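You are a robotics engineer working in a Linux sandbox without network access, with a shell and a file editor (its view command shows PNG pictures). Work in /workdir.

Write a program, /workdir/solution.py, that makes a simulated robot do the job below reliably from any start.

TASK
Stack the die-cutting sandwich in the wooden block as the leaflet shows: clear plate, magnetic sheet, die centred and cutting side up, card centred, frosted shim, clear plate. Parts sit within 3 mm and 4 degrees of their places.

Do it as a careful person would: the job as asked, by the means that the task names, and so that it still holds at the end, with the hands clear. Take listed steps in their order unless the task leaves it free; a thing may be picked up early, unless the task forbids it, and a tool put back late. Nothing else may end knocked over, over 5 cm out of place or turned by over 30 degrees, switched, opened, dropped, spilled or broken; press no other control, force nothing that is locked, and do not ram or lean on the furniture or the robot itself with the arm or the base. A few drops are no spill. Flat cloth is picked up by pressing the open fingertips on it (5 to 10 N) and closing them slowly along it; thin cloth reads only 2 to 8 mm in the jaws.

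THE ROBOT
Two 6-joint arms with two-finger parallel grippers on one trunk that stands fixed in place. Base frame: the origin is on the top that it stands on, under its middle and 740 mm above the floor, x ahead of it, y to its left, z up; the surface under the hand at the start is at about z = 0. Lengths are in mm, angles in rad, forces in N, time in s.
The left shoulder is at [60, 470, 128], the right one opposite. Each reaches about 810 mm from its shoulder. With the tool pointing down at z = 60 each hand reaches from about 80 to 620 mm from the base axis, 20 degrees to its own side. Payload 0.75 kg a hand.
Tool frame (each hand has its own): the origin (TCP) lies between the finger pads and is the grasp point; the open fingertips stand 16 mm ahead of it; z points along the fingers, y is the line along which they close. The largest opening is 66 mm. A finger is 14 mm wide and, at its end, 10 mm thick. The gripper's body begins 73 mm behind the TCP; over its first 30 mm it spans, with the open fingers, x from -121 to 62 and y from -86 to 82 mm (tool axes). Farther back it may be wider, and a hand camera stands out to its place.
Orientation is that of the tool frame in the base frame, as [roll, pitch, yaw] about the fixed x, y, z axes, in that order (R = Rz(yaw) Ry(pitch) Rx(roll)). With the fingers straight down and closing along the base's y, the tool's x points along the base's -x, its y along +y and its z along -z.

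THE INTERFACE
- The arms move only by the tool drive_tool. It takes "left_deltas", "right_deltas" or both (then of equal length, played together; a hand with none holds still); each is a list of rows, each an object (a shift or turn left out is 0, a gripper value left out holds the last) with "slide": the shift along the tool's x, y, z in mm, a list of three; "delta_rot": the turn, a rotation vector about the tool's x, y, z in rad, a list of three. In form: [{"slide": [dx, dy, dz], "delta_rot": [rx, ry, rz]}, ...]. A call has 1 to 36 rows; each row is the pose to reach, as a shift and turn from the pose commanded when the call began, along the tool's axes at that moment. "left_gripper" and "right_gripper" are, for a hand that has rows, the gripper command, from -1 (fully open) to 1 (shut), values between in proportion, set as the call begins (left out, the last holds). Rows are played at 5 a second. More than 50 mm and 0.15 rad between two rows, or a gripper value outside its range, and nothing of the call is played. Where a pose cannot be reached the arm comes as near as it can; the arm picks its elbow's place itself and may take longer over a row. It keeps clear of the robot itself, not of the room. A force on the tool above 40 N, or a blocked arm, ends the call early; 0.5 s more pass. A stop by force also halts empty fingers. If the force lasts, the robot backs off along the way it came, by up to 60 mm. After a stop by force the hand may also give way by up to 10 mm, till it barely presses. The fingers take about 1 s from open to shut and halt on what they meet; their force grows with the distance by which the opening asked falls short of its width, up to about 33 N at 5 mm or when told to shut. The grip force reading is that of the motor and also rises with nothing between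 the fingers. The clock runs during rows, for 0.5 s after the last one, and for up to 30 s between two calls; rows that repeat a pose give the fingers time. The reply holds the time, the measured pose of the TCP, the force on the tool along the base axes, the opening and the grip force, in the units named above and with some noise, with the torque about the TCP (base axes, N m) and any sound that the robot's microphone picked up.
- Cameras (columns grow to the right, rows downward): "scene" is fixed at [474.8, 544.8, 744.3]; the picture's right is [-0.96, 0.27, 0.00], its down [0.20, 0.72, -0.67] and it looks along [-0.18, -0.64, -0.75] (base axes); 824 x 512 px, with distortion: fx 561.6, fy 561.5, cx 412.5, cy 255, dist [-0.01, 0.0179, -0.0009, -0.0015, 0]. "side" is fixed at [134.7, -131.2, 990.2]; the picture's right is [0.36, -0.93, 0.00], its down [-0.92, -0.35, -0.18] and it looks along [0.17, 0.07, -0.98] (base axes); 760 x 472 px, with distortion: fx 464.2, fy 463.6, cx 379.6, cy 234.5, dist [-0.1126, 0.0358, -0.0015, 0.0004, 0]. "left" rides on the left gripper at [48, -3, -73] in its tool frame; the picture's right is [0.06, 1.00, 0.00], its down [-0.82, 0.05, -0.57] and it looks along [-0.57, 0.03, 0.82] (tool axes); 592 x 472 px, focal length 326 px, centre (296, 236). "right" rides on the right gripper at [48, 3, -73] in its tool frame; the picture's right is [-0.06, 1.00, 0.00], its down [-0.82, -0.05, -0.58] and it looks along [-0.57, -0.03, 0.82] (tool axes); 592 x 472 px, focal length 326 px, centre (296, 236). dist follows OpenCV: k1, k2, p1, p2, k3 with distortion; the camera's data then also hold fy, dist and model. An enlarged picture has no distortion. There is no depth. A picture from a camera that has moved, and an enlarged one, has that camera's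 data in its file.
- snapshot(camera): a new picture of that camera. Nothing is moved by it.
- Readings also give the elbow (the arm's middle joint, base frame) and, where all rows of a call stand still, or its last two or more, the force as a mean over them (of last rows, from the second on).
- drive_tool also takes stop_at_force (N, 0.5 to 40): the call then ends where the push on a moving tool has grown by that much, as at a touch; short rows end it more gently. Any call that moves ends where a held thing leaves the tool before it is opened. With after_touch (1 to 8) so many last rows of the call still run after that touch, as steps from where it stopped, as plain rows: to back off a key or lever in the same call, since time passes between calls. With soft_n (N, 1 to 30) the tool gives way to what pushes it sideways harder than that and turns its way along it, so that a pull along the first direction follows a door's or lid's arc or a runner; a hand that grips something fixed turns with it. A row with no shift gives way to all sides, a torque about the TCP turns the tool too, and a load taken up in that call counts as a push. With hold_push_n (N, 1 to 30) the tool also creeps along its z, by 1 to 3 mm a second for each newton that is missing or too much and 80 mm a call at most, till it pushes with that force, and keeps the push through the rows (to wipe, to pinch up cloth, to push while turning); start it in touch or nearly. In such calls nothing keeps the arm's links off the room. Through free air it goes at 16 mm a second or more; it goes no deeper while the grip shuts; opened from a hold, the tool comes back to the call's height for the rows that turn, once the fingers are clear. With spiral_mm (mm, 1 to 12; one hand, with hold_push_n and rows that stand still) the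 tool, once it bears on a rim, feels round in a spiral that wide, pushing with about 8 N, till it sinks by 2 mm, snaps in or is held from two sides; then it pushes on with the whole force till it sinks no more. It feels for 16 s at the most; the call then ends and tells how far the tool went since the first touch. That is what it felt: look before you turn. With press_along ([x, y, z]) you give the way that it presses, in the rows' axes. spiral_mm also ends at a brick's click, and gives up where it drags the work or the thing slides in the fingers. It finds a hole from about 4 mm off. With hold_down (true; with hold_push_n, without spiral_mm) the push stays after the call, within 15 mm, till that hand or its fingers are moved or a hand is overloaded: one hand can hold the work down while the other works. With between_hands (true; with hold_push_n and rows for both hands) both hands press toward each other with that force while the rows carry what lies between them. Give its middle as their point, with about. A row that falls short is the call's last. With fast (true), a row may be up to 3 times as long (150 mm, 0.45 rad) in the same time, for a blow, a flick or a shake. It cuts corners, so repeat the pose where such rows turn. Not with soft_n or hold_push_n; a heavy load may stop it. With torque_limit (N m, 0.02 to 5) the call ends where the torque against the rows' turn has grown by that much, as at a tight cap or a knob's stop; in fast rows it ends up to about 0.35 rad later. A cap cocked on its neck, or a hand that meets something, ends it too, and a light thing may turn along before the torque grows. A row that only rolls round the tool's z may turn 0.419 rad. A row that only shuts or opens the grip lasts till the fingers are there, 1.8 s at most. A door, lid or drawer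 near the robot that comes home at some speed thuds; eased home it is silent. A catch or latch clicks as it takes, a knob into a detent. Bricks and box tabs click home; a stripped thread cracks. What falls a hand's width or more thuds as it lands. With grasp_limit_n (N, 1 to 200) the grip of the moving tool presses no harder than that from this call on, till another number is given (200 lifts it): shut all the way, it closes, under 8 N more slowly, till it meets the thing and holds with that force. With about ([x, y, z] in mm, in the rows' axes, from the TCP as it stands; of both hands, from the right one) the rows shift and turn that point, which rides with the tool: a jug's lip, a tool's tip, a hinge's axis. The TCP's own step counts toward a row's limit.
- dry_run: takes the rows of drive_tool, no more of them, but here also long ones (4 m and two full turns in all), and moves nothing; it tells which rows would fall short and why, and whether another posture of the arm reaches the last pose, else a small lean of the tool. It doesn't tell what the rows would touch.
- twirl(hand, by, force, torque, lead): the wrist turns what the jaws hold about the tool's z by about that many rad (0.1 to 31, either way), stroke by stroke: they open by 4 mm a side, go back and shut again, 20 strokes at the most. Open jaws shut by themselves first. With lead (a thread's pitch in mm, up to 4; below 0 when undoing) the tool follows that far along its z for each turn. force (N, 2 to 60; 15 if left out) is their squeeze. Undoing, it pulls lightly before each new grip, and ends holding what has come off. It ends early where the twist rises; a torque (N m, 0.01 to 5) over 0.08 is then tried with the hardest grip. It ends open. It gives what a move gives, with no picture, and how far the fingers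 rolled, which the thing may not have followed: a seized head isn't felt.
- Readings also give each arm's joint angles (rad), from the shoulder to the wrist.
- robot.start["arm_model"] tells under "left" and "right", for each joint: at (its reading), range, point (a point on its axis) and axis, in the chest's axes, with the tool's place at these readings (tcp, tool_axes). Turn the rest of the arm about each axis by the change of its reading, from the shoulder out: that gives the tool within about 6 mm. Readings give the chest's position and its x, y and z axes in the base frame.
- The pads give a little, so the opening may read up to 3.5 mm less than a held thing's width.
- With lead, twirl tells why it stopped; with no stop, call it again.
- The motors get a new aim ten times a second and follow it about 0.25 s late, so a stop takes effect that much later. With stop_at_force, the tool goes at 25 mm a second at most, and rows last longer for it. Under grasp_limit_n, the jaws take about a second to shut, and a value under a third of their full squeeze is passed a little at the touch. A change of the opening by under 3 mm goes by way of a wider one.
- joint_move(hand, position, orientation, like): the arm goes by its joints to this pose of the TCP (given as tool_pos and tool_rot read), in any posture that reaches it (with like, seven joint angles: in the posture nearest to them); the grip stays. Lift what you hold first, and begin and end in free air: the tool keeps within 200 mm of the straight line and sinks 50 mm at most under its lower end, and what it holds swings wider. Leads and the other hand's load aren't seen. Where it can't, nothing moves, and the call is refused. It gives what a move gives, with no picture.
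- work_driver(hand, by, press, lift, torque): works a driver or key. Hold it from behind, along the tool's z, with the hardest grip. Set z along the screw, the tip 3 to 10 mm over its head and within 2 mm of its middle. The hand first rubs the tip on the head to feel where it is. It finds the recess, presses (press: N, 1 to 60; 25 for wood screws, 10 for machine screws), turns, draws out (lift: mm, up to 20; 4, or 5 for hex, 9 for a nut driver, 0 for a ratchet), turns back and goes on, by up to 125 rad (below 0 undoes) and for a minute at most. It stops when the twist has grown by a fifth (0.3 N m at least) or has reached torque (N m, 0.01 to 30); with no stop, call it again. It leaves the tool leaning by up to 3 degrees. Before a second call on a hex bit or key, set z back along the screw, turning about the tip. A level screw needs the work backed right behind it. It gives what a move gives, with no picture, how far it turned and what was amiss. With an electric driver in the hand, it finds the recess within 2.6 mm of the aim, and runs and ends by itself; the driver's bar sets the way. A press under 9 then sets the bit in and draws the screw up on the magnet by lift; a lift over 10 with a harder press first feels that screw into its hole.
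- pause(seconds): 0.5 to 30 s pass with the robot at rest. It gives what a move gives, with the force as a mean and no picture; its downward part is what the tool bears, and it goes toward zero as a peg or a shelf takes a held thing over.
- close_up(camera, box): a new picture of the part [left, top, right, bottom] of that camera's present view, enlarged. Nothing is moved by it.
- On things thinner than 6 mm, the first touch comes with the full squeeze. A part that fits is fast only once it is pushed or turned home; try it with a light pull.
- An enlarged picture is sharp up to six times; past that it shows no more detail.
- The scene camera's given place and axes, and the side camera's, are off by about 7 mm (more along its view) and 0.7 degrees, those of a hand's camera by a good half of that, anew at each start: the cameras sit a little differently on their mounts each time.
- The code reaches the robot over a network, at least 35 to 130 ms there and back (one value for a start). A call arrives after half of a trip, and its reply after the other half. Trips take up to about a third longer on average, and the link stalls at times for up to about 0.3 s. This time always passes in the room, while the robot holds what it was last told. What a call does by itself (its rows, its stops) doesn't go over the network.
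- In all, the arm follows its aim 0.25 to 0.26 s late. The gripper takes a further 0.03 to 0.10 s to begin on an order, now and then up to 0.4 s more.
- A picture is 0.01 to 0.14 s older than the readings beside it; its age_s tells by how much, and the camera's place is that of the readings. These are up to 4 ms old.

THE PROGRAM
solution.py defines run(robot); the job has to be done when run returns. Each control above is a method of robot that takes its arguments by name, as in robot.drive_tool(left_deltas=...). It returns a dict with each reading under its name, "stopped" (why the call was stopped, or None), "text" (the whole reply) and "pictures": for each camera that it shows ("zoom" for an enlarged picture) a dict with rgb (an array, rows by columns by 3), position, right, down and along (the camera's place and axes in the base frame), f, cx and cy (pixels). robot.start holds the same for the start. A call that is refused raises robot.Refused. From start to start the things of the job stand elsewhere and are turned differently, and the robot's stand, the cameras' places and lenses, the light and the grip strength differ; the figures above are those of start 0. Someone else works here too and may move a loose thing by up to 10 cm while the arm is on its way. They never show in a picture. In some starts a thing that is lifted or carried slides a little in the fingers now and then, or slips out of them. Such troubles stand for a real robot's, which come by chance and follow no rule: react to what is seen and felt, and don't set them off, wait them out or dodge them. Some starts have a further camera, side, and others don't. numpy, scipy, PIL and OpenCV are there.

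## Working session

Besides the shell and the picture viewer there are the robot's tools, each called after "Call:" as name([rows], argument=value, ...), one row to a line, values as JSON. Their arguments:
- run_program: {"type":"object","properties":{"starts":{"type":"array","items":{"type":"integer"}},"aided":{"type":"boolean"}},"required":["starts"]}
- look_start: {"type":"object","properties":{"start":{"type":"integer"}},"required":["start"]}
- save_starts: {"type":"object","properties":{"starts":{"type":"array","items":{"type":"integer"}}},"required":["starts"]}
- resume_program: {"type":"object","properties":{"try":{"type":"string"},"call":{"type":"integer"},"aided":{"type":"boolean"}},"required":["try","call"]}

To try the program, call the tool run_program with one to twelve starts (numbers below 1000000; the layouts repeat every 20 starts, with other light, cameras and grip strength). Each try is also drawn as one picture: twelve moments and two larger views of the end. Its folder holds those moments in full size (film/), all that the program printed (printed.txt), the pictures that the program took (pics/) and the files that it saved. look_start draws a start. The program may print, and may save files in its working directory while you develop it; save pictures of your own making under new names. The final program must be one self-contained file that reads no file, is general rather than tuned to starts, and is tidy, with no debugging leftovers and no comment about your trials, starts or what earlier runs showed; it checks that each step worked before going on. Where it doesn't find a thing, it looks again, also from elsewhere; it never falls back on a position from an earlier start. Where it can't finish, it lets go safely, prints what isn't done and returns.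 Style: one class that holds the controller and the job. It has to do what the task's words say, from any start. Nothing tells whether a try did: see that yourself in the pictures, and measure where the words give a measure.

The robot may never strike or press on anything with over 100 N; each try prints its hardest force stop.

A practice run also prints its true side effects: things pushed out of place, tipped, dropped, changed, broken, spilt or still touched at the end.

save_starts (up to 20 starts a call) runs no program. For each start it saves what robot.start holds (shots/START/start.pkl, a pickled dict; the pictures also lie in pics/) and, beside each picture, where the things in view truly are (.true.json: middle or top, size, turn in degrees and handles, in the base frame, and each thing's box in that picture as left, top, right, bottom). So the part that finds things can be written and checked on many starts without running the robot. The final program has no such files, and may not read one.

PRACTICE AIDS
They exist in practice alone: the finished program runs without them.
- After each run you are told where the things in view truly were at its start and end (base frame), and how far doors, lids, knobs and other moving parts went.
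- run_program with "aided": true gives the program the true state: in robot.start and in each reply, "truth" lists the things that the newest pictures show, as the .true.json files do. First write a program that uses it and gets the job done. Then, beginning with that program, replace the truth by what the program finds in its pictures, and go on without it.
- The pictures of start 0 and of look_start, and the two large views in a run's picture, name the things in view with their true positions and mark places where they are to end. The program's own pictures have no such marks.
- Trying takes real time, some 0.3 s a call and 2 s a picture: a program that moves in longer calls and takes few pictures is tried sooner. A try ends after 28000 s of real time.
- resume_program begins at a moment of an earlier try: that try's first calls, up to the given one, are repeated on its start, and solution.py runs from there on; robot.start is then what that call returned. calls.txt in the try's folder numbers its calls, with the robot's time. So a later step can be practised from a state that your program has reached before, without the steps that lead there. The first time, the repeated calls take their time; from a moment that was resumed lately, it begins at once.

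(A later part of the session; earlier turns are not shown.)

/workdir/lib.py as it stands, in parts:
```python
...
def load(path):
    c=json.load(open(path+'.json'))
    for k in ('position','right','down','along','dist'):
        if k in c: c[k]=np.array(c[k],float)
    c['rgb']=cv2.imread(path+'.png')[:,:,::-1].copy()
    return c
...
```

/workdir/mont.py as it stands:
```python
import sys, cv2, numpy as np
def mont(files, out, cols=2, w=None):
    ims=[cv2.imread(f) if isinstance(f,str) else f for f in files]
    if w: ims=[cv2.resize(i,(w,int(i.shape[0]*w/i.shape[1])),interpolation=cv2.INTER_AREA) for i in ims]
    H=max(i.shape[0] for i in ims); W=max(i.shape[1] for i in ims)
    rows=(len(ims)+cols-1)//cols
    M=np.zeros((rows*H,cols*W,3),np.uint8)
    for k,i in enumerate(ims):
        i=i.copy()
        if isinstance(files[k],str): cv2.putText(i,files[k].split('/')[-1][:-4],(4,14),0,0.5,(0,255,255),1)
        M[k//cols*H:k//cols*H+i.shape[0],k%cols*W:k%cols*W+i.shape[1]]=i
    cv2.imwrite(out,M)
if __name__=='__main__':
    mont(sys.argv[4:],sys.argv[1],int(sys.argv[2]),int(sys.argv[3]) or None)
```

View /workdir/start0/pics/000_scene.png

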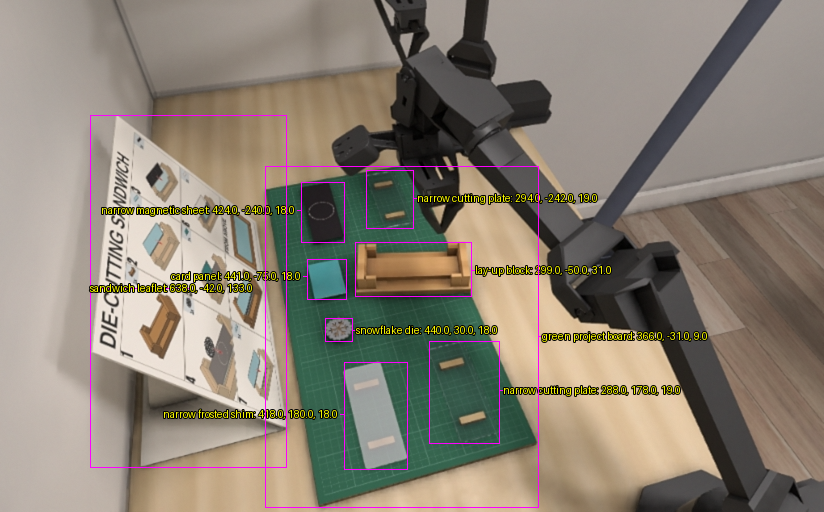

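View /workdir/tmp/j0.png

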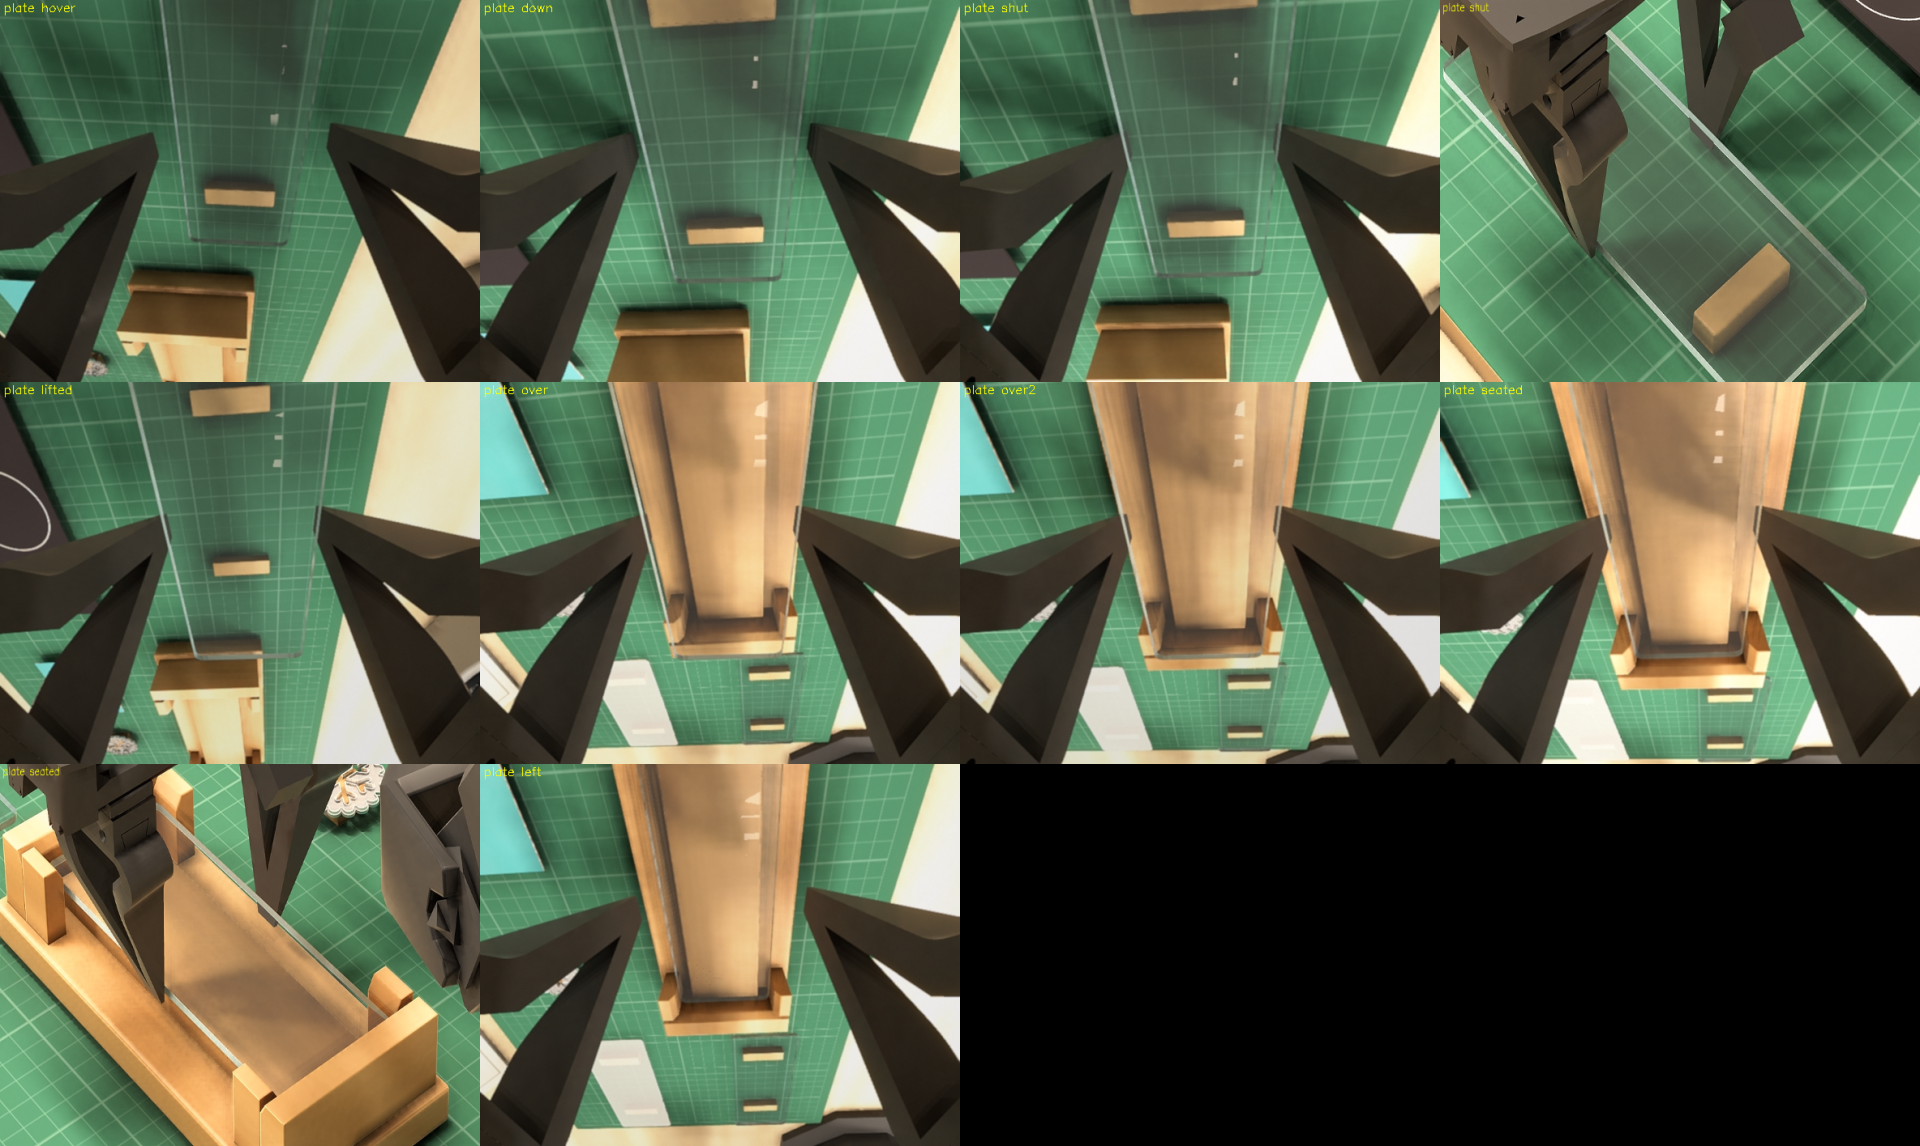

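View /workdir/tmp/j2.png

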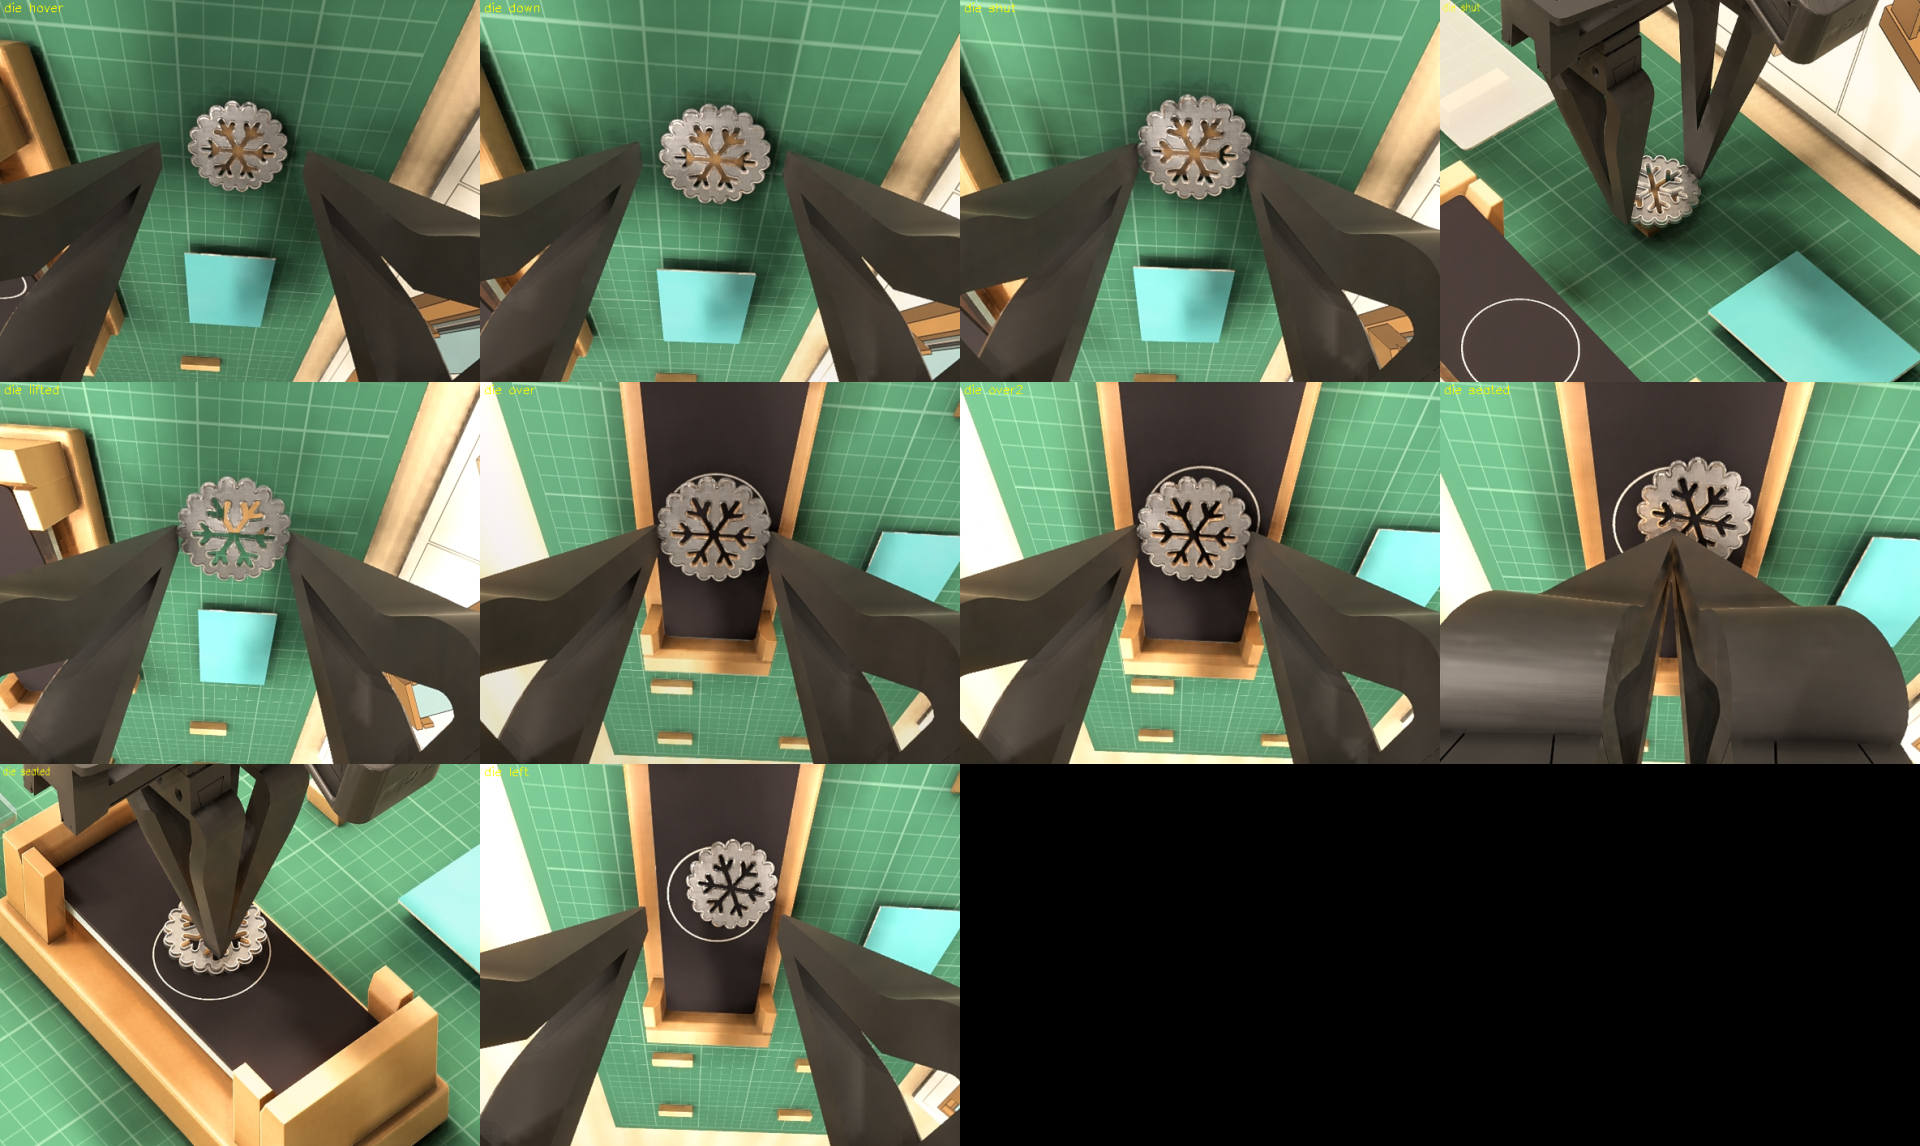

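```bash
cd /workdir && cat > an12.py <<'E'
import pickle, numpy as np, cv2
from mont import mont
L=pickle.load(open('runs/006_start10/log.pkl','rb'))
def im(p):
    i=p['rgb'][:,:,::-1].copy(); cv2.putText(i,p['tag'],(4,14),0,0.5,(0,255,255),1); return i
mont([cv2.resize(im(L[k*10+j]),(592,472)) for k in (1,3,4,5) for j in (0,4,6,9)],f'tmp/j1.png',4,440)
E
python an12.py; cat runs/006_start10/printed.txt | head -150
```

```text
left [ 0.99  1.54  1.14 -0.    0.01 -0.01]
right [-2.75  0.56 -3.75  0.01  0.   -0.  ]
time_s: 1.9
left_tool_pos: [326.9, 133.8, 270.4]
left_tool_rot: [3.121, -0.014, 3.138]
left_force: [-2.5, 3.6, -2.1]
left_ft_torque: [-0.12, -0.03, 0.01]
left_finger_gap: 66.1
left_gripper_force: 0.1
left_joint angles: [0.901, 0.291, 0.0, 1.037, 0.0, 1.838, 0.895]
left_elbow: [152.8, 360.3, 399.2]
r
time_s: 3.9
left_tool_pos: [250.7, 399.1, 217.7]
left_tool_rot: [3.134, -0.012, -3.141]
left_force: [2.7, -1.5, 2.2]
left_ft_torque: [0.04, 0.02, 0.07]
left_finger_gap: 66.1
left_gripper_force: 0.0
left_joint angles: [0.36, -0.506, 0.0, 2.082, -0.002, 1.58, 0.358]
left_elbow: [-26.0, 503.8, 417.3]
r
12 look plate hover True [-0.53  6.36 -0.76] [ 0.79 -2.45  5.2 ] tip [ 174.68 -154.25   23.36] gap 66.0 0.0
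12 settle 0 [ 0.32 -5.75 -5.36] [-0.39  2.26 -4.72] [0. 0. 0. 0. 0. 0.]
14 settle 1 [4.31 3.41 7.43] [ 1.12 -0.71 -0.13] [-3.12 -5.6  -5.35 -4.54  0.    1.17]
16 settle 2 [-1.    2.21  4.36] [ 0.71 -0.32  0.02] [ -1.55 -11.2   -4.67  -4.54   0.     0.11]
17 settle 3 [-1.23  1.23  2.78] [ 0.42 -0.2   0.07] [  1.63 -16.8   -4.67  -4.54  -0.81   2.58]
18 settle 4 [-0.17  0.77  0.69] [ 0.19 -0.09  0.11] [  2.4  -17.44  -4.67  -4.54  -0.89   1.88]
20 settle 5 [ 0.18 -0.34  0.11] [-0.2   0.03 -0.08] [  1.95 -16.61  -4.67  -4.54   1.86   1.88]
22 look plate down True [-0.35  6.09 -1.17] [ 0.83 -2.46  5.21] tip [ 174.71 -162.07    4.41] gap 66.0 0.1
22 settle 0 [0.29 2.07 0.59] [ 0.27  0.09 -0.18] [  1.95 -15.77  -6.52  -4.54  -0.9    1.88]
23 settle 1 [ 0.12 -0.2   0.11] [-0.02  0.32 -0.08] [  0.73 -15.77  -5.68  -4.54  -1.63   0.76]
26 look plate shut True [-0.36  5.87 -0.93] [ 0.73 -2.39  5.29] tip [ 175.21 -159.03    5.41] gap 55.7 5.8
29 look plate lifted True [ 0.6   6.09 -0.97] [ 0.83 -2.54  4.87] tip [ 172.64 -165.97   56.34] gap 55.7 5.2
32 look plate over True [-1.67  7.68 -1.88] [ 0.96 -2.61  3.82] tip [205.06  46.36  57.09] gap 55.7 5.6
32 settle 0 [-0.06  3.64 -9.09] [ 1.42 -0.13  1.27] [  0.73 -15.77  -5.68  -4.54  -1.63   0.76]
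34 settle 1 [ 0.12  2.03 10.34] [1.01 0.07 0.21] [  0.74 -21.37  -9.19  -4.54   1.12  -1.02]
36 settle 2 [-0.09  1.51  7.25] [ 0.91  0.37 -0.14] [  0.16 -26.97  -9.19  -4.54  -4.37   0.3 ]
38 settle 3 [-0.24  0.37  4.89] [ 0.4   0.54 -0.16] [  0.41 -31.21  -9.19  -4.54  -0.67   2.92]
39 settle 4 [2.11 0.13 1.09] [ 0.28 -0.03 -0.16] [ -2.07 -34.37  -9.19  -4.51  -5.9    2.92]
40 settle 5 [-1.8  -3.5  -3.24] [-0.93  0.36  0.07] [ -1.67 -34.37  -4.04  -4.51  -5.9    2.92]
42 settle 6 [-1.16  1.43  4.09] [0.27 0.3  0.18] [ -0.84 -34.37  -9.64  -4.51  -0.3    2.92]
42 look plate over2 True [-1.67  7.51 -2.  ] [ 0.89 -2.66  3.88] tip [206.16  48.39  43.79] gap 55.7 5.3
42 settle 0 [-1.16  1.61  2.21] [0.34 0.35 0.12] [ -0.84 -34.37  -9.64  -4.51  -0.3    2.92]
43 settle 1 [-0.38  0.24  0.23] [0.11 0.41 0.11] [ -0.25 -34.37  -9.96  -4.51  -0.64   2.31]
45 settle 0 [ -0.68   0.32 -11.96] [-0.01  0.75  0.16] [ -0.71 -34.37 -12.14  -4.51   2.38  -0.01]
47 settle 1 [ 0.63 -0.49  0.17] [-0.69 -0.05  0.07] [ -0.67 -34.37 -14.82  -7.01   7.38  -0.68]
48 settle 2 [-0.21  0.31 -2.15] [-0.35  0.12  0.03] [ -1.49 -34.37 -14.82  -7.01   1.78  -2.74]
49 settle 3 [-0.77 -0.25 -4.84] [-0.57  0.3  -0.09] [ -1.2  -29.29 -14.82  -7.01  -1.18  -2.74]
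49 look plate seated True [-1.42  7.32 -1.81] [ 0.91 -2.84  3.99] tip [206.02  50.05  28.63] gap 55.7 5.4
53 look plate left True [-1.63  7.4  -1.93] [ 0.95 -2.64  3.75] tip [203.56  46.96  58.64] gap 63.5 0.1
   truth narrow cutting plate [195.0, 280.0, 19.0] -90.0 0 [17.0, 20.0]
   truth narrow cutting plate [225.0, 69.0, 37.0] -90.0 0 [35.0, 38.0]
60 look magnet hover True [ 0.63  4.03 -1.58] [ 0.06 -2.6   5.  ] tip [ 304.76 -162.92   22.63] gap 63.5 0.0
60 settle 0 [ 0.24  2.92 -4.63] [ 1.36 -0.4  -1.02] [ -1.2  -29.29 -14.82  -7.01  -1.18  -2.74]
62 settle 1 [-3.5   0.23 -0.45] [ 0.23  0.9  -0.22] [  1.34 -29.29 -12.3   -7.01   2.02   0.68]
63 settle 2 [-0.7  -0.22 -0.85] [0.1  0.21 0.12] [  1.34 -29.29 -11.72  -5.53   2.56  -1.31]
64 settle 3 [-0.45  0.15 -0.14] [ 0.    0.33 -0.17] [  1.82 -29.29 -13.34  -5.53   5.28   1.13]
66 look magnet down True [ 0.52  4.61 -0.88] [ 0.09 -2.72  4.99] tip [ 306.2  -157.82   12.42] gap 63.5 0.0
66 settle 0 [-1.2  -2.18 -6.92] [-0.26  1.02 -0.23] [ -0.11 -23.69  -9.47  -5.53   2.15  -0.12]
68 settle 1 [-0.03 -0.43 -2.15] [ 0.01 -0.19  0.3 ] [  0.46 -20.48  -9.47  -7.64   1.26  -2.08]
69 settle 2 [-0.79  1.5   0.15] [ 0.08  0.33 -0.1 ] [  0.19 -20.48 -11.56  -7.64   2.49  -4.25]
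70 settle 3 [-1.42  1.23  0.16] [ 0.15  0.73 -0.44] [  0.97 -20.48 -11.56  -7.64   2.61  -0.61]
72 settle 4 [-0.09  0.15  0.16] [-0.1   0.33  0.01] [  0.97 -20.48 -11.56  -7.33   2.61  -0.62]
75 look magnet shut True [ 0.42  4.47 -0.99] [ 0.04 -2.64  5.08] tip [ 304.78 -160.51    5.53] gap 55.5 8.8
77 look magnet lifted True [ 0.89  4.25 -1.33] [ 0.07 -2.76  4.78] tip [ 301.49 -164.84   51.73] gap 55.5 8.8
80 look magnet over True [-1.82  7.26 -2.01] [ 0.9  -2.7   3.83] tip [204.77  48.59  58.2 ] gap 55.5 8.3
80 settle 0 [  0.23   1.41 -10.2 ] [ 0.56 -0.26  1.16] [  0.97 -20.48 -11.56  -7.33   2.61  -0.62]
83 settle 1 [0.01 3.14 1.78] [ 1.01 -0.01  0.14] [  0.43 -20.48 -17.16  -7.33  -0.49  -2.37]
84 settle 2 [-1.51 -0.57 -0.06] [ 0.22  0.68 -0.07] [ -0.23 -24.65 -17.16  -7.33  -4.82  -2.37]
85 settle 3 [ 0.2  -1.75 -0.15] [-0.07  0.28 -0.14] [ -1.88 -24.65 -17.16  -5.39   0.62  -2.37]
86 settle 4 [-1.24 -0.7  -0.46] [ 0.1   0.45 -0.01] [ -1.66 -24.65 -17.16  -5.39   4.06  -1.82]
88 settle 5 [-0.08  2.62  2.89] [0.9  0.28 0.02] [ -0.7  -24.65 -22.76  -5.39   5.79  -0.57]
89 settle 6 [-2.82 -1.37 -0.84] [-0.19  1.08 -0.02] [ -0.25 -27.04 -22.76  -5.39   5.69   0.11]
89 look magnet over2 True [-1.5   7.39 -1.87] [ 0.8  -2.67  3.92] tip [208.15  51.5   48.98] gap 55.5 8.4
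89 settle 0 [-3.15 -1.5  -2.98] [-0.09  1.06 -0.11] [ -0.25 -27.04 -22.76  -5.39   5.69   0.11]
91 settle 1 [ 1.1  -0.71 -1.81] [ 0.32 -0.2  -0.21] [ -1.32 -27.04 -17.16  -6.83   0.09   0.11]
92 settle 2 [-1.95  0.15 -1.7 ] [0.19 0.03 0.07] [  0.16 -27.04 -18.    -6.83   1.38   0.8 ]
93 settle 3 [-0.61 -0.21  0.59] [0.31 0.26 0.02] [ -0.33 -27.04 -17.24  -6.83   2.46   0.26]
95 settle 4 [-1.69  0.23 -3.01] [0.42 0.55 0.02] [  0.32 -27.2  -17.24  -6.83  -3.14   0.26]
96 settle 5 [ 0.48 -1.4  -1.09] [ 0.02 -0.08  0.01] [  0.32 -27.2  -14.12 -10.01  -2.26   0.26]
97 settle 6 [-0.78  1.37 -1.63] [0.6  0.14 0.03] [  0.06 -27.2  -13.85 -10.01  -6.71  -0.35]
99 settle 0 [-2.02 -1.74 -9.57] [-0.2   0.95 -0.12] [ -0.95 -27.2   -8.25 -10.01  -5.56  -0.35]
101 settle 1 [-1.29 -0.67 -2.46] [-0.61  0.14  0.09] [  0.35 -27.2  -13.85 -10.03   0.04  -0.07]
102 settle 2 [-1.11  0.46 -2.67] [-0.2   0.55 -0.12] [ -0.47 -23.99 -13.85 -10.03  -1.79  -0.07]
103 settle 3 [-1.25 -0.37 -2.46] [-0.32  1.06 -0.12] [ -1.32 -20.38 -13.85 -10.03   0.1    0.17]
103 look magnet seated True [-1.73  7.14 -1.57] [ 0.83 -2.76  4.07] tip [206.02  50.12  32.07] gap 55.5 8.5
107 look magnet left True [-1.86  7.34 -2.15] [ 0.9  -2.67  3.72] tip [201.37  47.03  58.62] gap 64.3 0.0
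   truth narrow magnetic sheet [226.0, 71.0, 44.0] -90.0 4 [38.0, 50.0]
121 look die hover True [-1.48  0.8  -0.09] [-1.5   1.61 -0.33] tip [323.9  113.41  21.93] gap 54.0 0.0
121 settle 0 [ 1.1  -3.41 -3.93] [ 1.09 -1.94 -0.24] [0. 0. 0. 0. 0. 0.]
123 settle 1 [ 0.48 -4.34  9.13] [-1.13 -0.48  0.2 ] [ 1.71 -5.6   0.    4.49 -1.4   1.82]
125 settle 2 [2.47 0.27 8.68] [-0.39 -0.09  0.07] [ -0.59 -11.2    0.     4.49   4.08   0.98]
127 settle 3 [ 2.39 -2.6   7.17] [-0.62 -0.49 -0.04] [  0.02 -16.8    0.     4.49  -0.19   1.96]
128 settle 4 [ 2.13 -2.73  4.26] [-0.74 -0.61 -0.16] [  0.3  -21.53  -3.5    4.49  -3.69   0.28]
130 settle 5 [0.99 0.76 0.92] [ 0.29 -0.15  0.05] [  0.3  -22.82  -3.5    4.49  -3.83   2.06]
131 settle 6 [0.79 0.79 0.43] [ 0.41 -0.15  0.05] [ -0.99 -22.82  -6.14   4.49   0.32   1.71]
133 look die down True [-1.35  0.99  0.48] [-1.52  1.68 -0.29] tip [324.57 110.72   9.43] gap 54.0 0.1
133 settle 0 [ 0.43 -0.72 -3.43] [ 0.7  -0.4  -0.52] [  0.59 -17.22 -10.35   4.49   1.65   1.71]
135 settle 1 [-0.89  0.23 -1.24] [ 0.54  0.3  -0.  ] [  2.02 -14.96 -10.35   3.     3.78   3.92]
136 settle 2 [ 0.73  1.02 -0.75] [ 0.48  0.24 -0.12] [  0.19 -13.37 -10.35   3.     5.18   0.88]
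137 settle 3 [ 0.87  0.07 -0.45] [ 0.3   0.12 -0.11] [ -1.01 -12.43 -10.35   3.     3.84  -1.6 ]
138 settle 4 [ 0.43 -0.69  1.33] [ 0.07 -0.11 -0.16] [ -0.63 -15.56 -10.35   3.     0.18  -2.82]
140 settle 5 [ 0.83 -0.91  1.13] [ 0.02 -0.16  0.13] [ -0.63 -15.56 -14.34   3.     2.5   -1.59]
141 settle 6 [-0.9   1.47 -1.55] [ 0.3   0.01 -0.11] [ -0.63 -15.56  -9.52   3.    -0.06  -2.32]
144 look die shut True [-1.17  1.03  0.51] [-1.51  1.68 -0.28] tip [326.37 107.18   8.46] gap 41.2 5.3
146 look die lifted True [-1.9   0.46  0.63] [-1.57  1.83 -0.54] tip [320.7  115.43  51.55] gap 41.2 5.3
149 look die over True [-2.19  1.22  0.6 ] [-0.96  2.09 -0.5 ] tip [205.21  54.39  56.69] gap 41.2 5.9
149 settle 0 [-0.21 -4.39 -8.69] [-2.14 -0.97  0.28] [ -0.63 -15.56  -9.52   3.    -0.06  -2.32]
151 settle 1 [-0.13  0.22 -1.17] [-0.31 -0.51  0.11] [  0.69 -15.56  -6.26   3.    -3.86   1.34]
152 settle 2 [ 0.48 -0.4   0.52] [-0.37 -0.52 -0.05] [  0.69 -15.56  -7.05   3.    -4.32  -0.28]
154 settle 3 [-0.05  1.25  0.55] [ 0.14 -0.4  -0.07] [  0.49 -15.85  -7.05   3.     0.63  -1.18]
155 settle 4 [0.04 1.15 0.55] [ 0.14 -0.4  -0.01] [ -0.22 -16.43  -7.05   3.     4.87  -2.2 ]
156 settle 5 [-0.64 -2.24  0.51] [-0.54 -0.8   0.01] [  2.81 -17.49  -7.05   3.    -0.73   1.43]
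157 settle 6 [ 2.18 -0.13  0.44] [-0.14 -0.92  0.11] [  1.15 -17.47  -7.05   3.    -2.27   2.29]
157 look die over2 True [-1.93  1.23  0.82] [-0.94  1.98 -0.49] tip [203.08  50.14  47.78] gap 41.2 5.1
157 settle 0 [ 1.92 -0.14 -1.78] [-0.16 -0.8   0.09] [  1.15 -17.47  -7.05   3.    -2.27   2.29]
159 settle 1 [-0.71 -0.52  0.42] [-0.09  0.01  0.32] [  1.15 -17.47  -7.3    6.41  -2.37   4.59]
160 settle 2 [1.84 1.79 0.44] [ 0.29 -0.06 -0.44] [ -1.3  -18.07  -7.3    6.41   0.88  -1.01]
161 settle 3 [0.5  0.47 0.24] [ 0.23 -0.29 -0.38] [ -1.13 -18.01  -7.3    6.41   2.76  -4.41]
163 settle 4 [ 1.19 -1.24  0.02] [-0.16 -0.68  0.09] [ -0.83 -18.01  -7.3    6.41  -2.83  -1.7 ]
164 settle 5 [ 0.56 -0.02 -0.16] [ 0.25 -0.57  0.08] [ -1.46 -18.01  -7.3    6.41  -3.15  -1.7 ]
165 settle 6 [-0.07  0.86  0.16] [ 0.53 -0.46  0.02] [ -1.88 -18.01  -7.3    6.41   0.52  -1.7 ]
167 settle 0 [-0.41 -1.64 -7.49] [-0.16  0.06 -0.02] [ -1.88 -18.01  -7.3    6.41   0.52  -1.7 ]
169 settle 1 [-0.53  2.53 -7.53] [0.82 0.12 0.  ] [ -0.87 -12.41  -7.3    6.41   2.02   1.27]
171 settle 2 [-0.66  0.57 -5.06] [ 0.23 -0.4  -0.38] [ 1.51 -6.81 -7.3   6.41  0.42  1.27]
172 settle 3 [ 0.39  2.76 -2.82] [ 0.92 -0.29 -0.23] [ 0.02 -6.81 -1.7   6.41 -3.39 -2.01]
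172 look die seated True [-1.74  1.47  0.54] [-0.9   1.94 -0.36] tip [204.8   47.48  32.84] gap 0.0 16.4
177 look die left True [-2.3   1.36  0.9 ] [-1.06  2.07 -0.52] tip [204.68  52.48  60.84] gap 49.7 0.1
   truth snowflake die [232.0, 76.0, 40.0] -97.0 0 [39.0, 41.0]
183 look card hover True [-1.14  1.05  0.38] [-1.41  1.88 -0.84] tip [326.17   1.75  30.71] gap 63.9 0.1
183 settle 0 [ -1.17   3.25 -12.71] [1.07 0.33 0.53] [ 0.02 -6.81 -1.7   6.41 -3.39 -2.01]
185 settle 1 [-0.08  3.27 -2.72] [ 0.78 -0.31  0.43] [-0.29 -7.25  3.9   6.41 -4.18  3.59]
187 settle 2 [-1.02  1.34 -2.45] [ 0.31 -0.08  0.04] [-0.29 -7.25  9.5   6.23 -4.18  4.63]
188 settle 3 [ 2.6  -0.69  3.85] [ 0.18 -0.78 -0.41] [-0.05 -7.25  3.9   6.23  1.42  1.02]
189 settle 4 [ 0.18 -0.9  -0.28] [-0.21 -0.08  0.  ] [ 0.18 -7.25  4.13  6.65 -1.91  1.08]
191 settle 5 [ 1.89 -0.4  -0.28] [-0.21 -0.49 -0.  ] [ 0.03 -7.25  4.13  6.65 -7.51  1.08]
192 settle 6 [ 1.4   0.94 -0.65] [ 0.31 -0.49 -0.07] [-0.89 -7.25  4.13  6.65 -6.69 -0.02]
194 look card down True [-1.02  1.27  0.57] [-1.32  1.85 -0.68] tip [325.66   4.05   5.63] gap 63.9 0.1
194 settle 0 [-0.66  0.95 -0.13] [ 0.33  0.01 -0.01] [-0.89 -6.66  3.06  5.18 -1.81  2.72]
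195 settle 1 [1.91 0.39 0.26] [ 0.1  -0.56 -0.12] [-0.89 -6.66  3.06  5.18 -3.58  2.72]
197 settle 2 [-0.15 -0.38 -0.06] [-0.12 -0.04  0.12] [-0.89 -6.66  3.06  6.14 -5.58  2.72]
200 look card shut True [-1.15  1.05  0.64] [-1.47  1.95 -0.73] tip [326.3    5.15   5.83] gap 51.7 3.5
202 look card lifted True [-1.17  0.92  0.86] [-1.46  2.03 -1.  ] tip [324.3    6.98  55.72] gap 51.7 3.4
205 look card over True [-2.    1.16  0.41] [-0.98  2.16 -0.54] tip [205.99  49.86  64.62] gap 51.7 3.8
205 settle 0 [ -0.99   0.14 -16.62] [-0.82 -0.25 -0.23] [-0.89 -6.66  3.06  6.14 -5.58  2.72]
207 settle 1 [ 0.25  1.02 -0.74] [ 0.56 -0.07 -0.16] [-0.22 -3.28 -0.14  6.14  0.02  2.72]
208 settle 2 [ 0.62  0.28 -0.15] [ 0.39 -0.3  -0.15] [-0.34 -2.75 -0.14  6.14  0.6   1.61]
210 settle 3 [-0.11 -1.15 -0.15] [ 0.28 -0.59 -0.04] [ 1.85 -2.75 -0.14  6.14  0.6   4.63]
211 settle 4 [ 0.89  0.18 -0.24] [ 0.4  -0.59 -0.04] [ 0.65 -2.75 -0.14  6.14 -2.2   4.63]
```

View /workdir/tmp/j1.png

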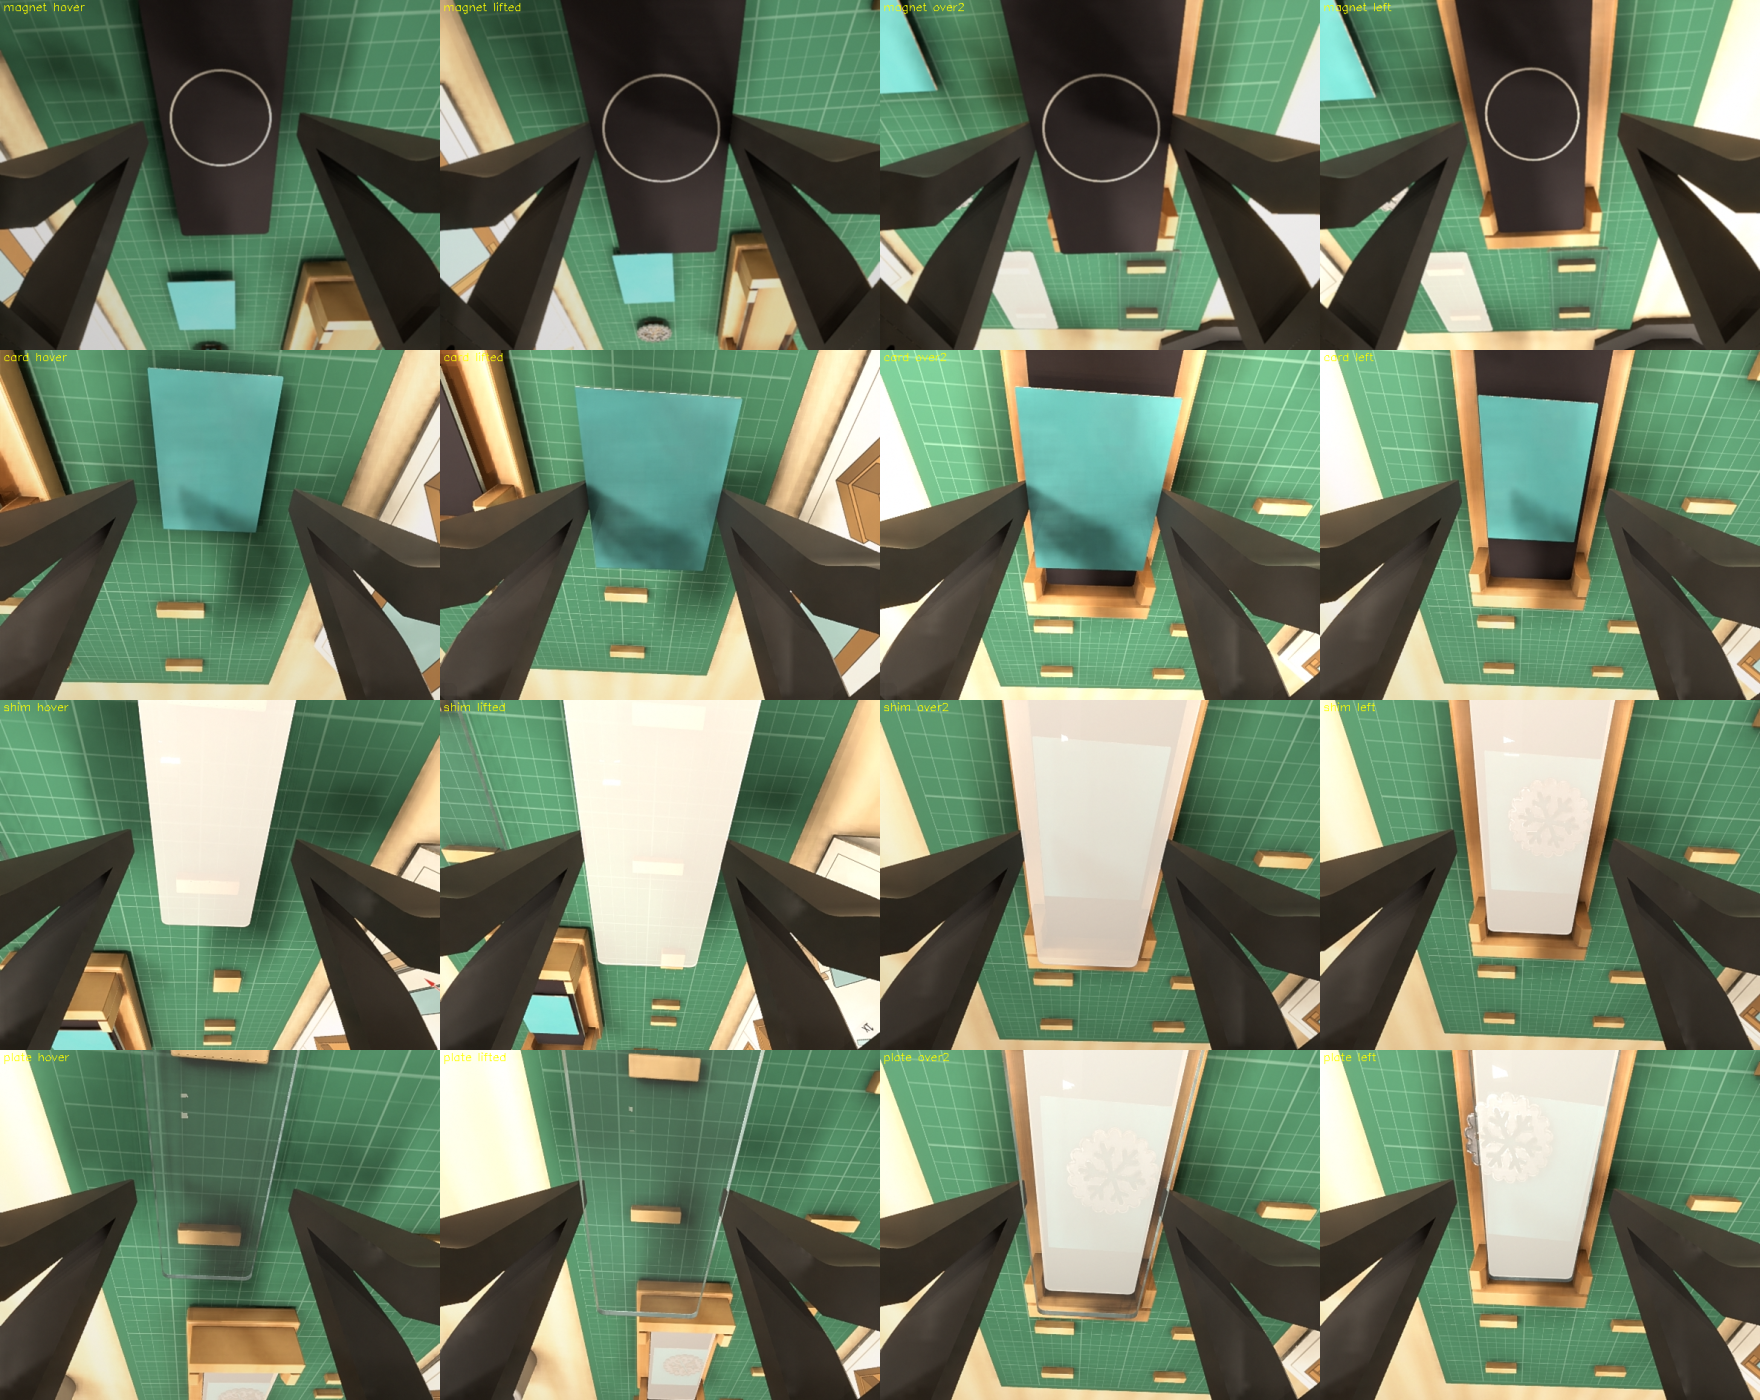

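```bash
cd /workdir && sed -n 150,260p runs/006_start10/printed.txt | grep -v "^\S* settle [1-6]" | cut -c1-200; sed -n 150,260p runs/006_start10/printed.txt | grep -B6 "seated" | cut -c1-120; tail -20 runs/006_start10/printed.txt
```

```text
213 look card over2 True [-2.02  1.31  0.53] [-0.94  2.03 -0.41] tip [204.41  49.3   48.38] gap 51.7 3.3
213 settle 0 [ 0.59  0.7  -2.38] [ 0.29  0.34 -0.17] [ 0.76 -1.07 -0.14  9.55  4.36  3.52]
223 settle 0 [ 1.6   0.56 -5.58] [ 0.13 -0.46  0.01] [ 0.37 -1.45  0.11 10.52 -2.5   3.75]
227 look card seated True [-1.86  1.46  0.59] [-0.91  1.98 -0.31] tip [205.01  48.39  31.74] gap 51.7 3.2
232 look card left True [-2.45  1.22  0.46] [-0.96  2.11 -0.56] tip [205.09  54.03  61.39] gap 59.6 0.0
   truth card panel [225.0, 68.0, 42.0] -90.0 0 [41.0, 42.0]
239 look shim hover True [-1.76 -0.17 -0.18] [-1.62  1.09 -0.05] tip [306.53 254.39  28.42] gap 65.8 0.1
239 settle 0 [ -1.53   5.61 -10.42] [ 1.79  1.06 -0.17] [-2.67  0.52  6.26 11.14 -0.34  1.8 ]
247 look shim down True [-1.59  0.12  0.15] [-1.61  1.08  0.14] tip [301.88 260.09   4.83] gap 65.8 0.0
247 settle 0 [ 3.12 -0.09  0.67] [ 0.29 -0.47 -0.14] [ 0.12  0.42  0.66 -1.38  2.55 10.64]
257 look shim shut True [-1.55  0.24  0.19] [-1.58  1.08  0.1 ] tip [304.94 260.28   5.56] gap 55.2 8.3
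260 look shim lifted True [-2.1  -0.77 -0.12] [-1.77  1.17 -0.31] tip [301.92 261.66  62.59] gap 55.2 8.4
263 look shim over True [-2.12  0.95  0.61] [-1.04  2.17 -0.57] tip [206.9   54.37  71.42] gap 55.2 8.4
263 settle 0 [ -1.9   -4.37 -23.42] [-0.85 -1.04  0.72] [-1.59  0.42  1.41 -1.77  3.27  6.61]
273 look shim over2 True [-2.43  1.57  0.32] [-0.91  2.17 -0.34] tip [203.83  50.16  47.69] gap 55.2 7.9
273 settle 0 [ 1.17 -0.16 -1.69] [-0.14  0.32 -0.34] [-2.25 -2.09  2.03  3.83  3.62 -1.16]
282 settle 0 [-0.69 -0.15 -6.96] [ 0.27 -0.19 -0.24] [ 1.12 -2.6   2.31  3.83 -3.66  3.27]
287 look shim seated True [-1.73  1.43  0.92] [-0.96  1.91 -0.34] tip [205.08  49.96  31.47] gap 55.5 6.4
291 look shim left True [-2.31  1.36  0.67] [-0.99  2.13 -0.53] tip [204.67  52.85  60.4 ] gap 63.5 0.1
   truth narrow frosted shim [225.0, 70.0, 43.0] -90.0 0 [42.0, 43.0]
298 look plate hover True [-3.12  0.17 -0.29] [-1.13  1.52  0.01] tip [175.6  254.7   29.03] gap 63.5 0.1
298 settle 0 [ -0.6    5.3  -11.03] [ 1.    1.09 -0.33] [ 0.62  0.91 -0.31  3.83 -0.04  2.76]
308 look plate down True [-2.97  0.62  0.16] [-1.1   1.43  0.25] tip [174.91 259.15   6.71] gap 63.5 0.0
308 settle 0 [ 0.09  0.85 -0.71] [ 0.28 -0.32 -0.83] [3.42 0.54 0.56 5.54 3.9  4.98]
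319 look plate shut True [-2.75  0.26  0.13] [-1.17  1.38  0.24] tip [174.23 259.03   5.97] gap 55.8 8.8
322 look plate lifted True [-3.6  -0.47 -0.37] [-1.35  1.68 -0.28] tip [173.33 262.54  65.82] gap 55.8 8.5
325 look plate over True [-2.    0.94  0.83] [-1.02  2.15 -0.57] tip [207.01  55.59  71.43] gap 55.8 8.7
325 settle 0 [ -2.01  -5.59 -23.43] [-0.58 -0.63  0.31] [3.57 2.19 1.62 5.53 0.6  8.57]
334 look plate over2 True [-1.81  1.19  0.73] [-1.05  2.03 -0.5 ] tip [203.74  50.15  47.88] gap 55.8 9.1
334 settle 0 [ 1.26 -0.15 -1.88] [ 0.12 -0.63 -0.3 ] [ 2.35 -4.44  2.57  7.99  2.19  0.25]
341 settle 0 [ 1.21  0.08 -3.68] [ 0.23 -0.46 -0.24] [-0.34 -0.21  2.03 11.53 -2.49 -0.55]
345 look plate seated True [-1.87  1.51  0.65] [-0.91  2.01 -0.34] tip [203.76  50.15  33.82] gap 55.3 9.0
350 look plate left True [-2.19  1.31  0.6 ] [-0.98  2.13 -0.58] tip [202.86  52.22  61.03] gap 63.6 0.0
   truth narrow cutting plate [224.0, 71.0, 46.0] -90.0 3 [40.0, 51.0]
   truth narrow cutting plate [224.0, 70.0, 37.0] -90.0 0 [35.0, 38.0]
220 settle 5 [ 0.97 -0.14  0.02] [ 0.13 -0.74  0.18] [ 0.11 -1.5   0.26  9.55  0.88 -1.76]
221 settle 6 [ 0.18 -1.35 -0.31] [-0.26 -0.05  0.25] [ 0.15 -1.5   0.26 10.52 -2.12  1.  ]
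223 settle 0 [ 1.6   0.56 -5.58] [ 0.13 -0.46  0.01] [ 0.37 -1.45  0.11 10.52 -2.5   3.75]
224 settle 1 [ 1.88  2.64 -1.76] [ 0.41 -1.03 -0.4 ] [-0.13  0.52  0.11 10.52 -0.14  1.82]
226 settle 2 [ 0.15  1.73 -1.6 ] [0.02 0.06 0.13] [-1.62  0.52  3.57 11.14 -0.89  1.8 ]
227 settle 3 [ 0.15  1.76 -1.39] [0.13 0.06 0.13] [-2.67  0.52  6.26 11.14 -0.34  1.8 ]
227 look card seated True [-1.86  1.46  0.59] [-0.91  1.98 -0.31] tip [205.01  48.39  31.74] gap 51.7 3.2
--
279 settle 5 [ 1.51 -0.37  1.11] [-0.18 -0.25  0.07] [-0.2  -4.19  2.03  3.83 -1.03  4.42]
280 settle 6 [ 0.3  -0.24  1.02] [-0.07 -0.19 -0.05] [-0.59 -6.11  2.03  3.83 -2.15  3.27]
282 settle 0 [-0.69 -0.15 -6.96] [ 0.27 -0.19 -0.24] [ 1.12 -2.6   2.31  3.83 -3.66  3.27]
284 settle 1 [ 0.75  1.01 -1.77] [ 0.1  -0.36 -0.06] [-0.02  0.91  2.31  3.83 -1.53  1.81]
285 settle 2 [ 0.07 -0.59  1.03] [ 0.11 -0.47  0.17] [0.8  0.91 0.21 3.83 0.02 5.16]
287 settle 3 [ 0.62 -0.09  0.43] [ 0.1  -0.59 -0.23] [ 0.62  0.91 -0.31  3.83 -0.04  2.76]
287 look shim seated True [-1.73  1.43  0.92] [-0.96  1.91 -0.34] tip [205.08  49.96  31.47] gap 55.5 6.4
--
338 settle 3 [1.65 0.3  0.41] [-0.05 -0.63 -0.18] [-0.34 -1.92  2.85 10.36 -1.71 -0.33]
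340 settle 4 [-0.21 -0.13  0.4 ] [-0.15 -0.11  0.11] [-0.34 -2.45  2.85 11.53 -1.41 -0.33]
341 settle 0 [ 1.21  0.08 -3.68] [ 0.23 -0.46 -0.24] [-0.34 -0.21  2.03 11.53 -2.49 -0.55]
343 settle 1 [ 0.51  1.24 -0.76] [ 0.46 -0.46 -0.31] [-1.35  1.83  2.03 11.53  1.73 -5.02]
344 settle 2 [ 0.82  0.75 -0.86] [ 0.47 -0.91 -0.08] [-0.42  1.83  4.16 11.53  1.73 -2.53]
345 settle 3 [ 1.18  0.17 -0.6 ] [-0.16 -0.05  0.05] [-2.33  2.27  4.16 11.72 -0.77 -3.76]
345 look plate seated True [-1.87  1.51  0.65] [-0.91  2.01 -0.34] tip [203.76  50.15  33.82] gap 55.3 9.0
328 settle 1 [ 2.35 -0.34  1.69] [-0.43 -0.75 -0.21] [ 1.09 -1.12  2.57  5.53 -5.    3.73]
330 settle 2 [-0.91  0.42  1.79] [-0.19  0.11  0.12] [ 1.09 -3.67  2.57  7.99 -1.12  3.73]
331 settle 3 [-0.22  1.3   0.71] [0.1  0.17 0.06] [ 1.   -4.4   2.57  7.99  4.07  4.47]
332 settle 4 [ 1.75 -0.63  0.49] [-0.38 -0.36 -0.39] [ 0.77 -5.03  2.57  7.99  0.7   4.47]
333 settle 5 [0.08 0.02 0.12] [ 0.14 -0.47 -0.4 ] [ 2.35 -4.44  2.57  7.99  2.19  2.44]
334 settle 6 [1.45 0.1  0.02] [ 0.09 -0.75 -0.23] [ 2.35 -4.44  2.57  7.99  2.19  0.25]
334 look plate over2 True [-1.81  1.19  0.73] [-1.05  2.03 -0.5 ] tip [203.74  50.15  47.88] gap 55.8 9.1
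334 settle 0 [ 1.26 -0.15 -1.88] [ 0.12 -0.63 -0.3 ] [ 2.35 -4.44  2.57  7.99  2.19  0.25]
336 settle 1 [ 0.85 -0.63 -1.6 ] [-0.15  0.01  0.28] [ 0.32 -1.21  2.57 10.36 -0.19  0.25]
337 settle 2 [1.18 0.1  0.31] [-0.05 -0.4  -0.06] [ 0.99 -1.92  2.57 10.36 -1.71  2.14]
338 settle 3 [1.65 0.3  0.41] [-0.05 -0.63 -0.18] [-0.34 -1.92  2.85 10.36 -1.71 -0.33]
340 settle 4 [-0.21 -0.13  0.4 ] [-0.15 -0.11  0.11] [-0.34 -2.45  2.85 11.53 -1.41 -0.33]
341 settle 0 [ 1.21  0.08 -3.68] [ 0.23 -0.46 -0.24] [-0.34 -0.21  2.03 11.53 -2.49 -0.55]
343 settle 1 [ 0.51  1.24 -0.76] [ 0.46 -0.46 -0.31] [-1.35  1.83  2.03 11.53  1.73 -5.02]
344 settle 2 [ 0.82  0.75 -0.86] [ 0.47 -0.91 -0.08] [-0.42  1.83  4.16 11.53  1.73 -2.53]
345 settle 3 [ 1.18  0.17 -0.6 ] [-0.16 -0.05  0.05] [-2.33  2.27  4.16 11.72 -0.77 -3.76]
345 look plate seated True [-1.87  1.51  0.65] [-0.91  2.01 -0.34] tip [203.76  50.15  33.82] gap 55.3 9.0
350 look plate left True [-2.19  1.31  0.6 ] [-0.98  2.13 -0.58] tip [202.86  52.22  61.03] gap 63.6 0.0
   truth narrow cutting plate [224.0, 71.0, 46.0] -90.0 3 [40.0, 51.0]
   truth narrow cutting plate [224.0, 70.0, 37.0] -90.0 0 [35.0, 38.0]
```

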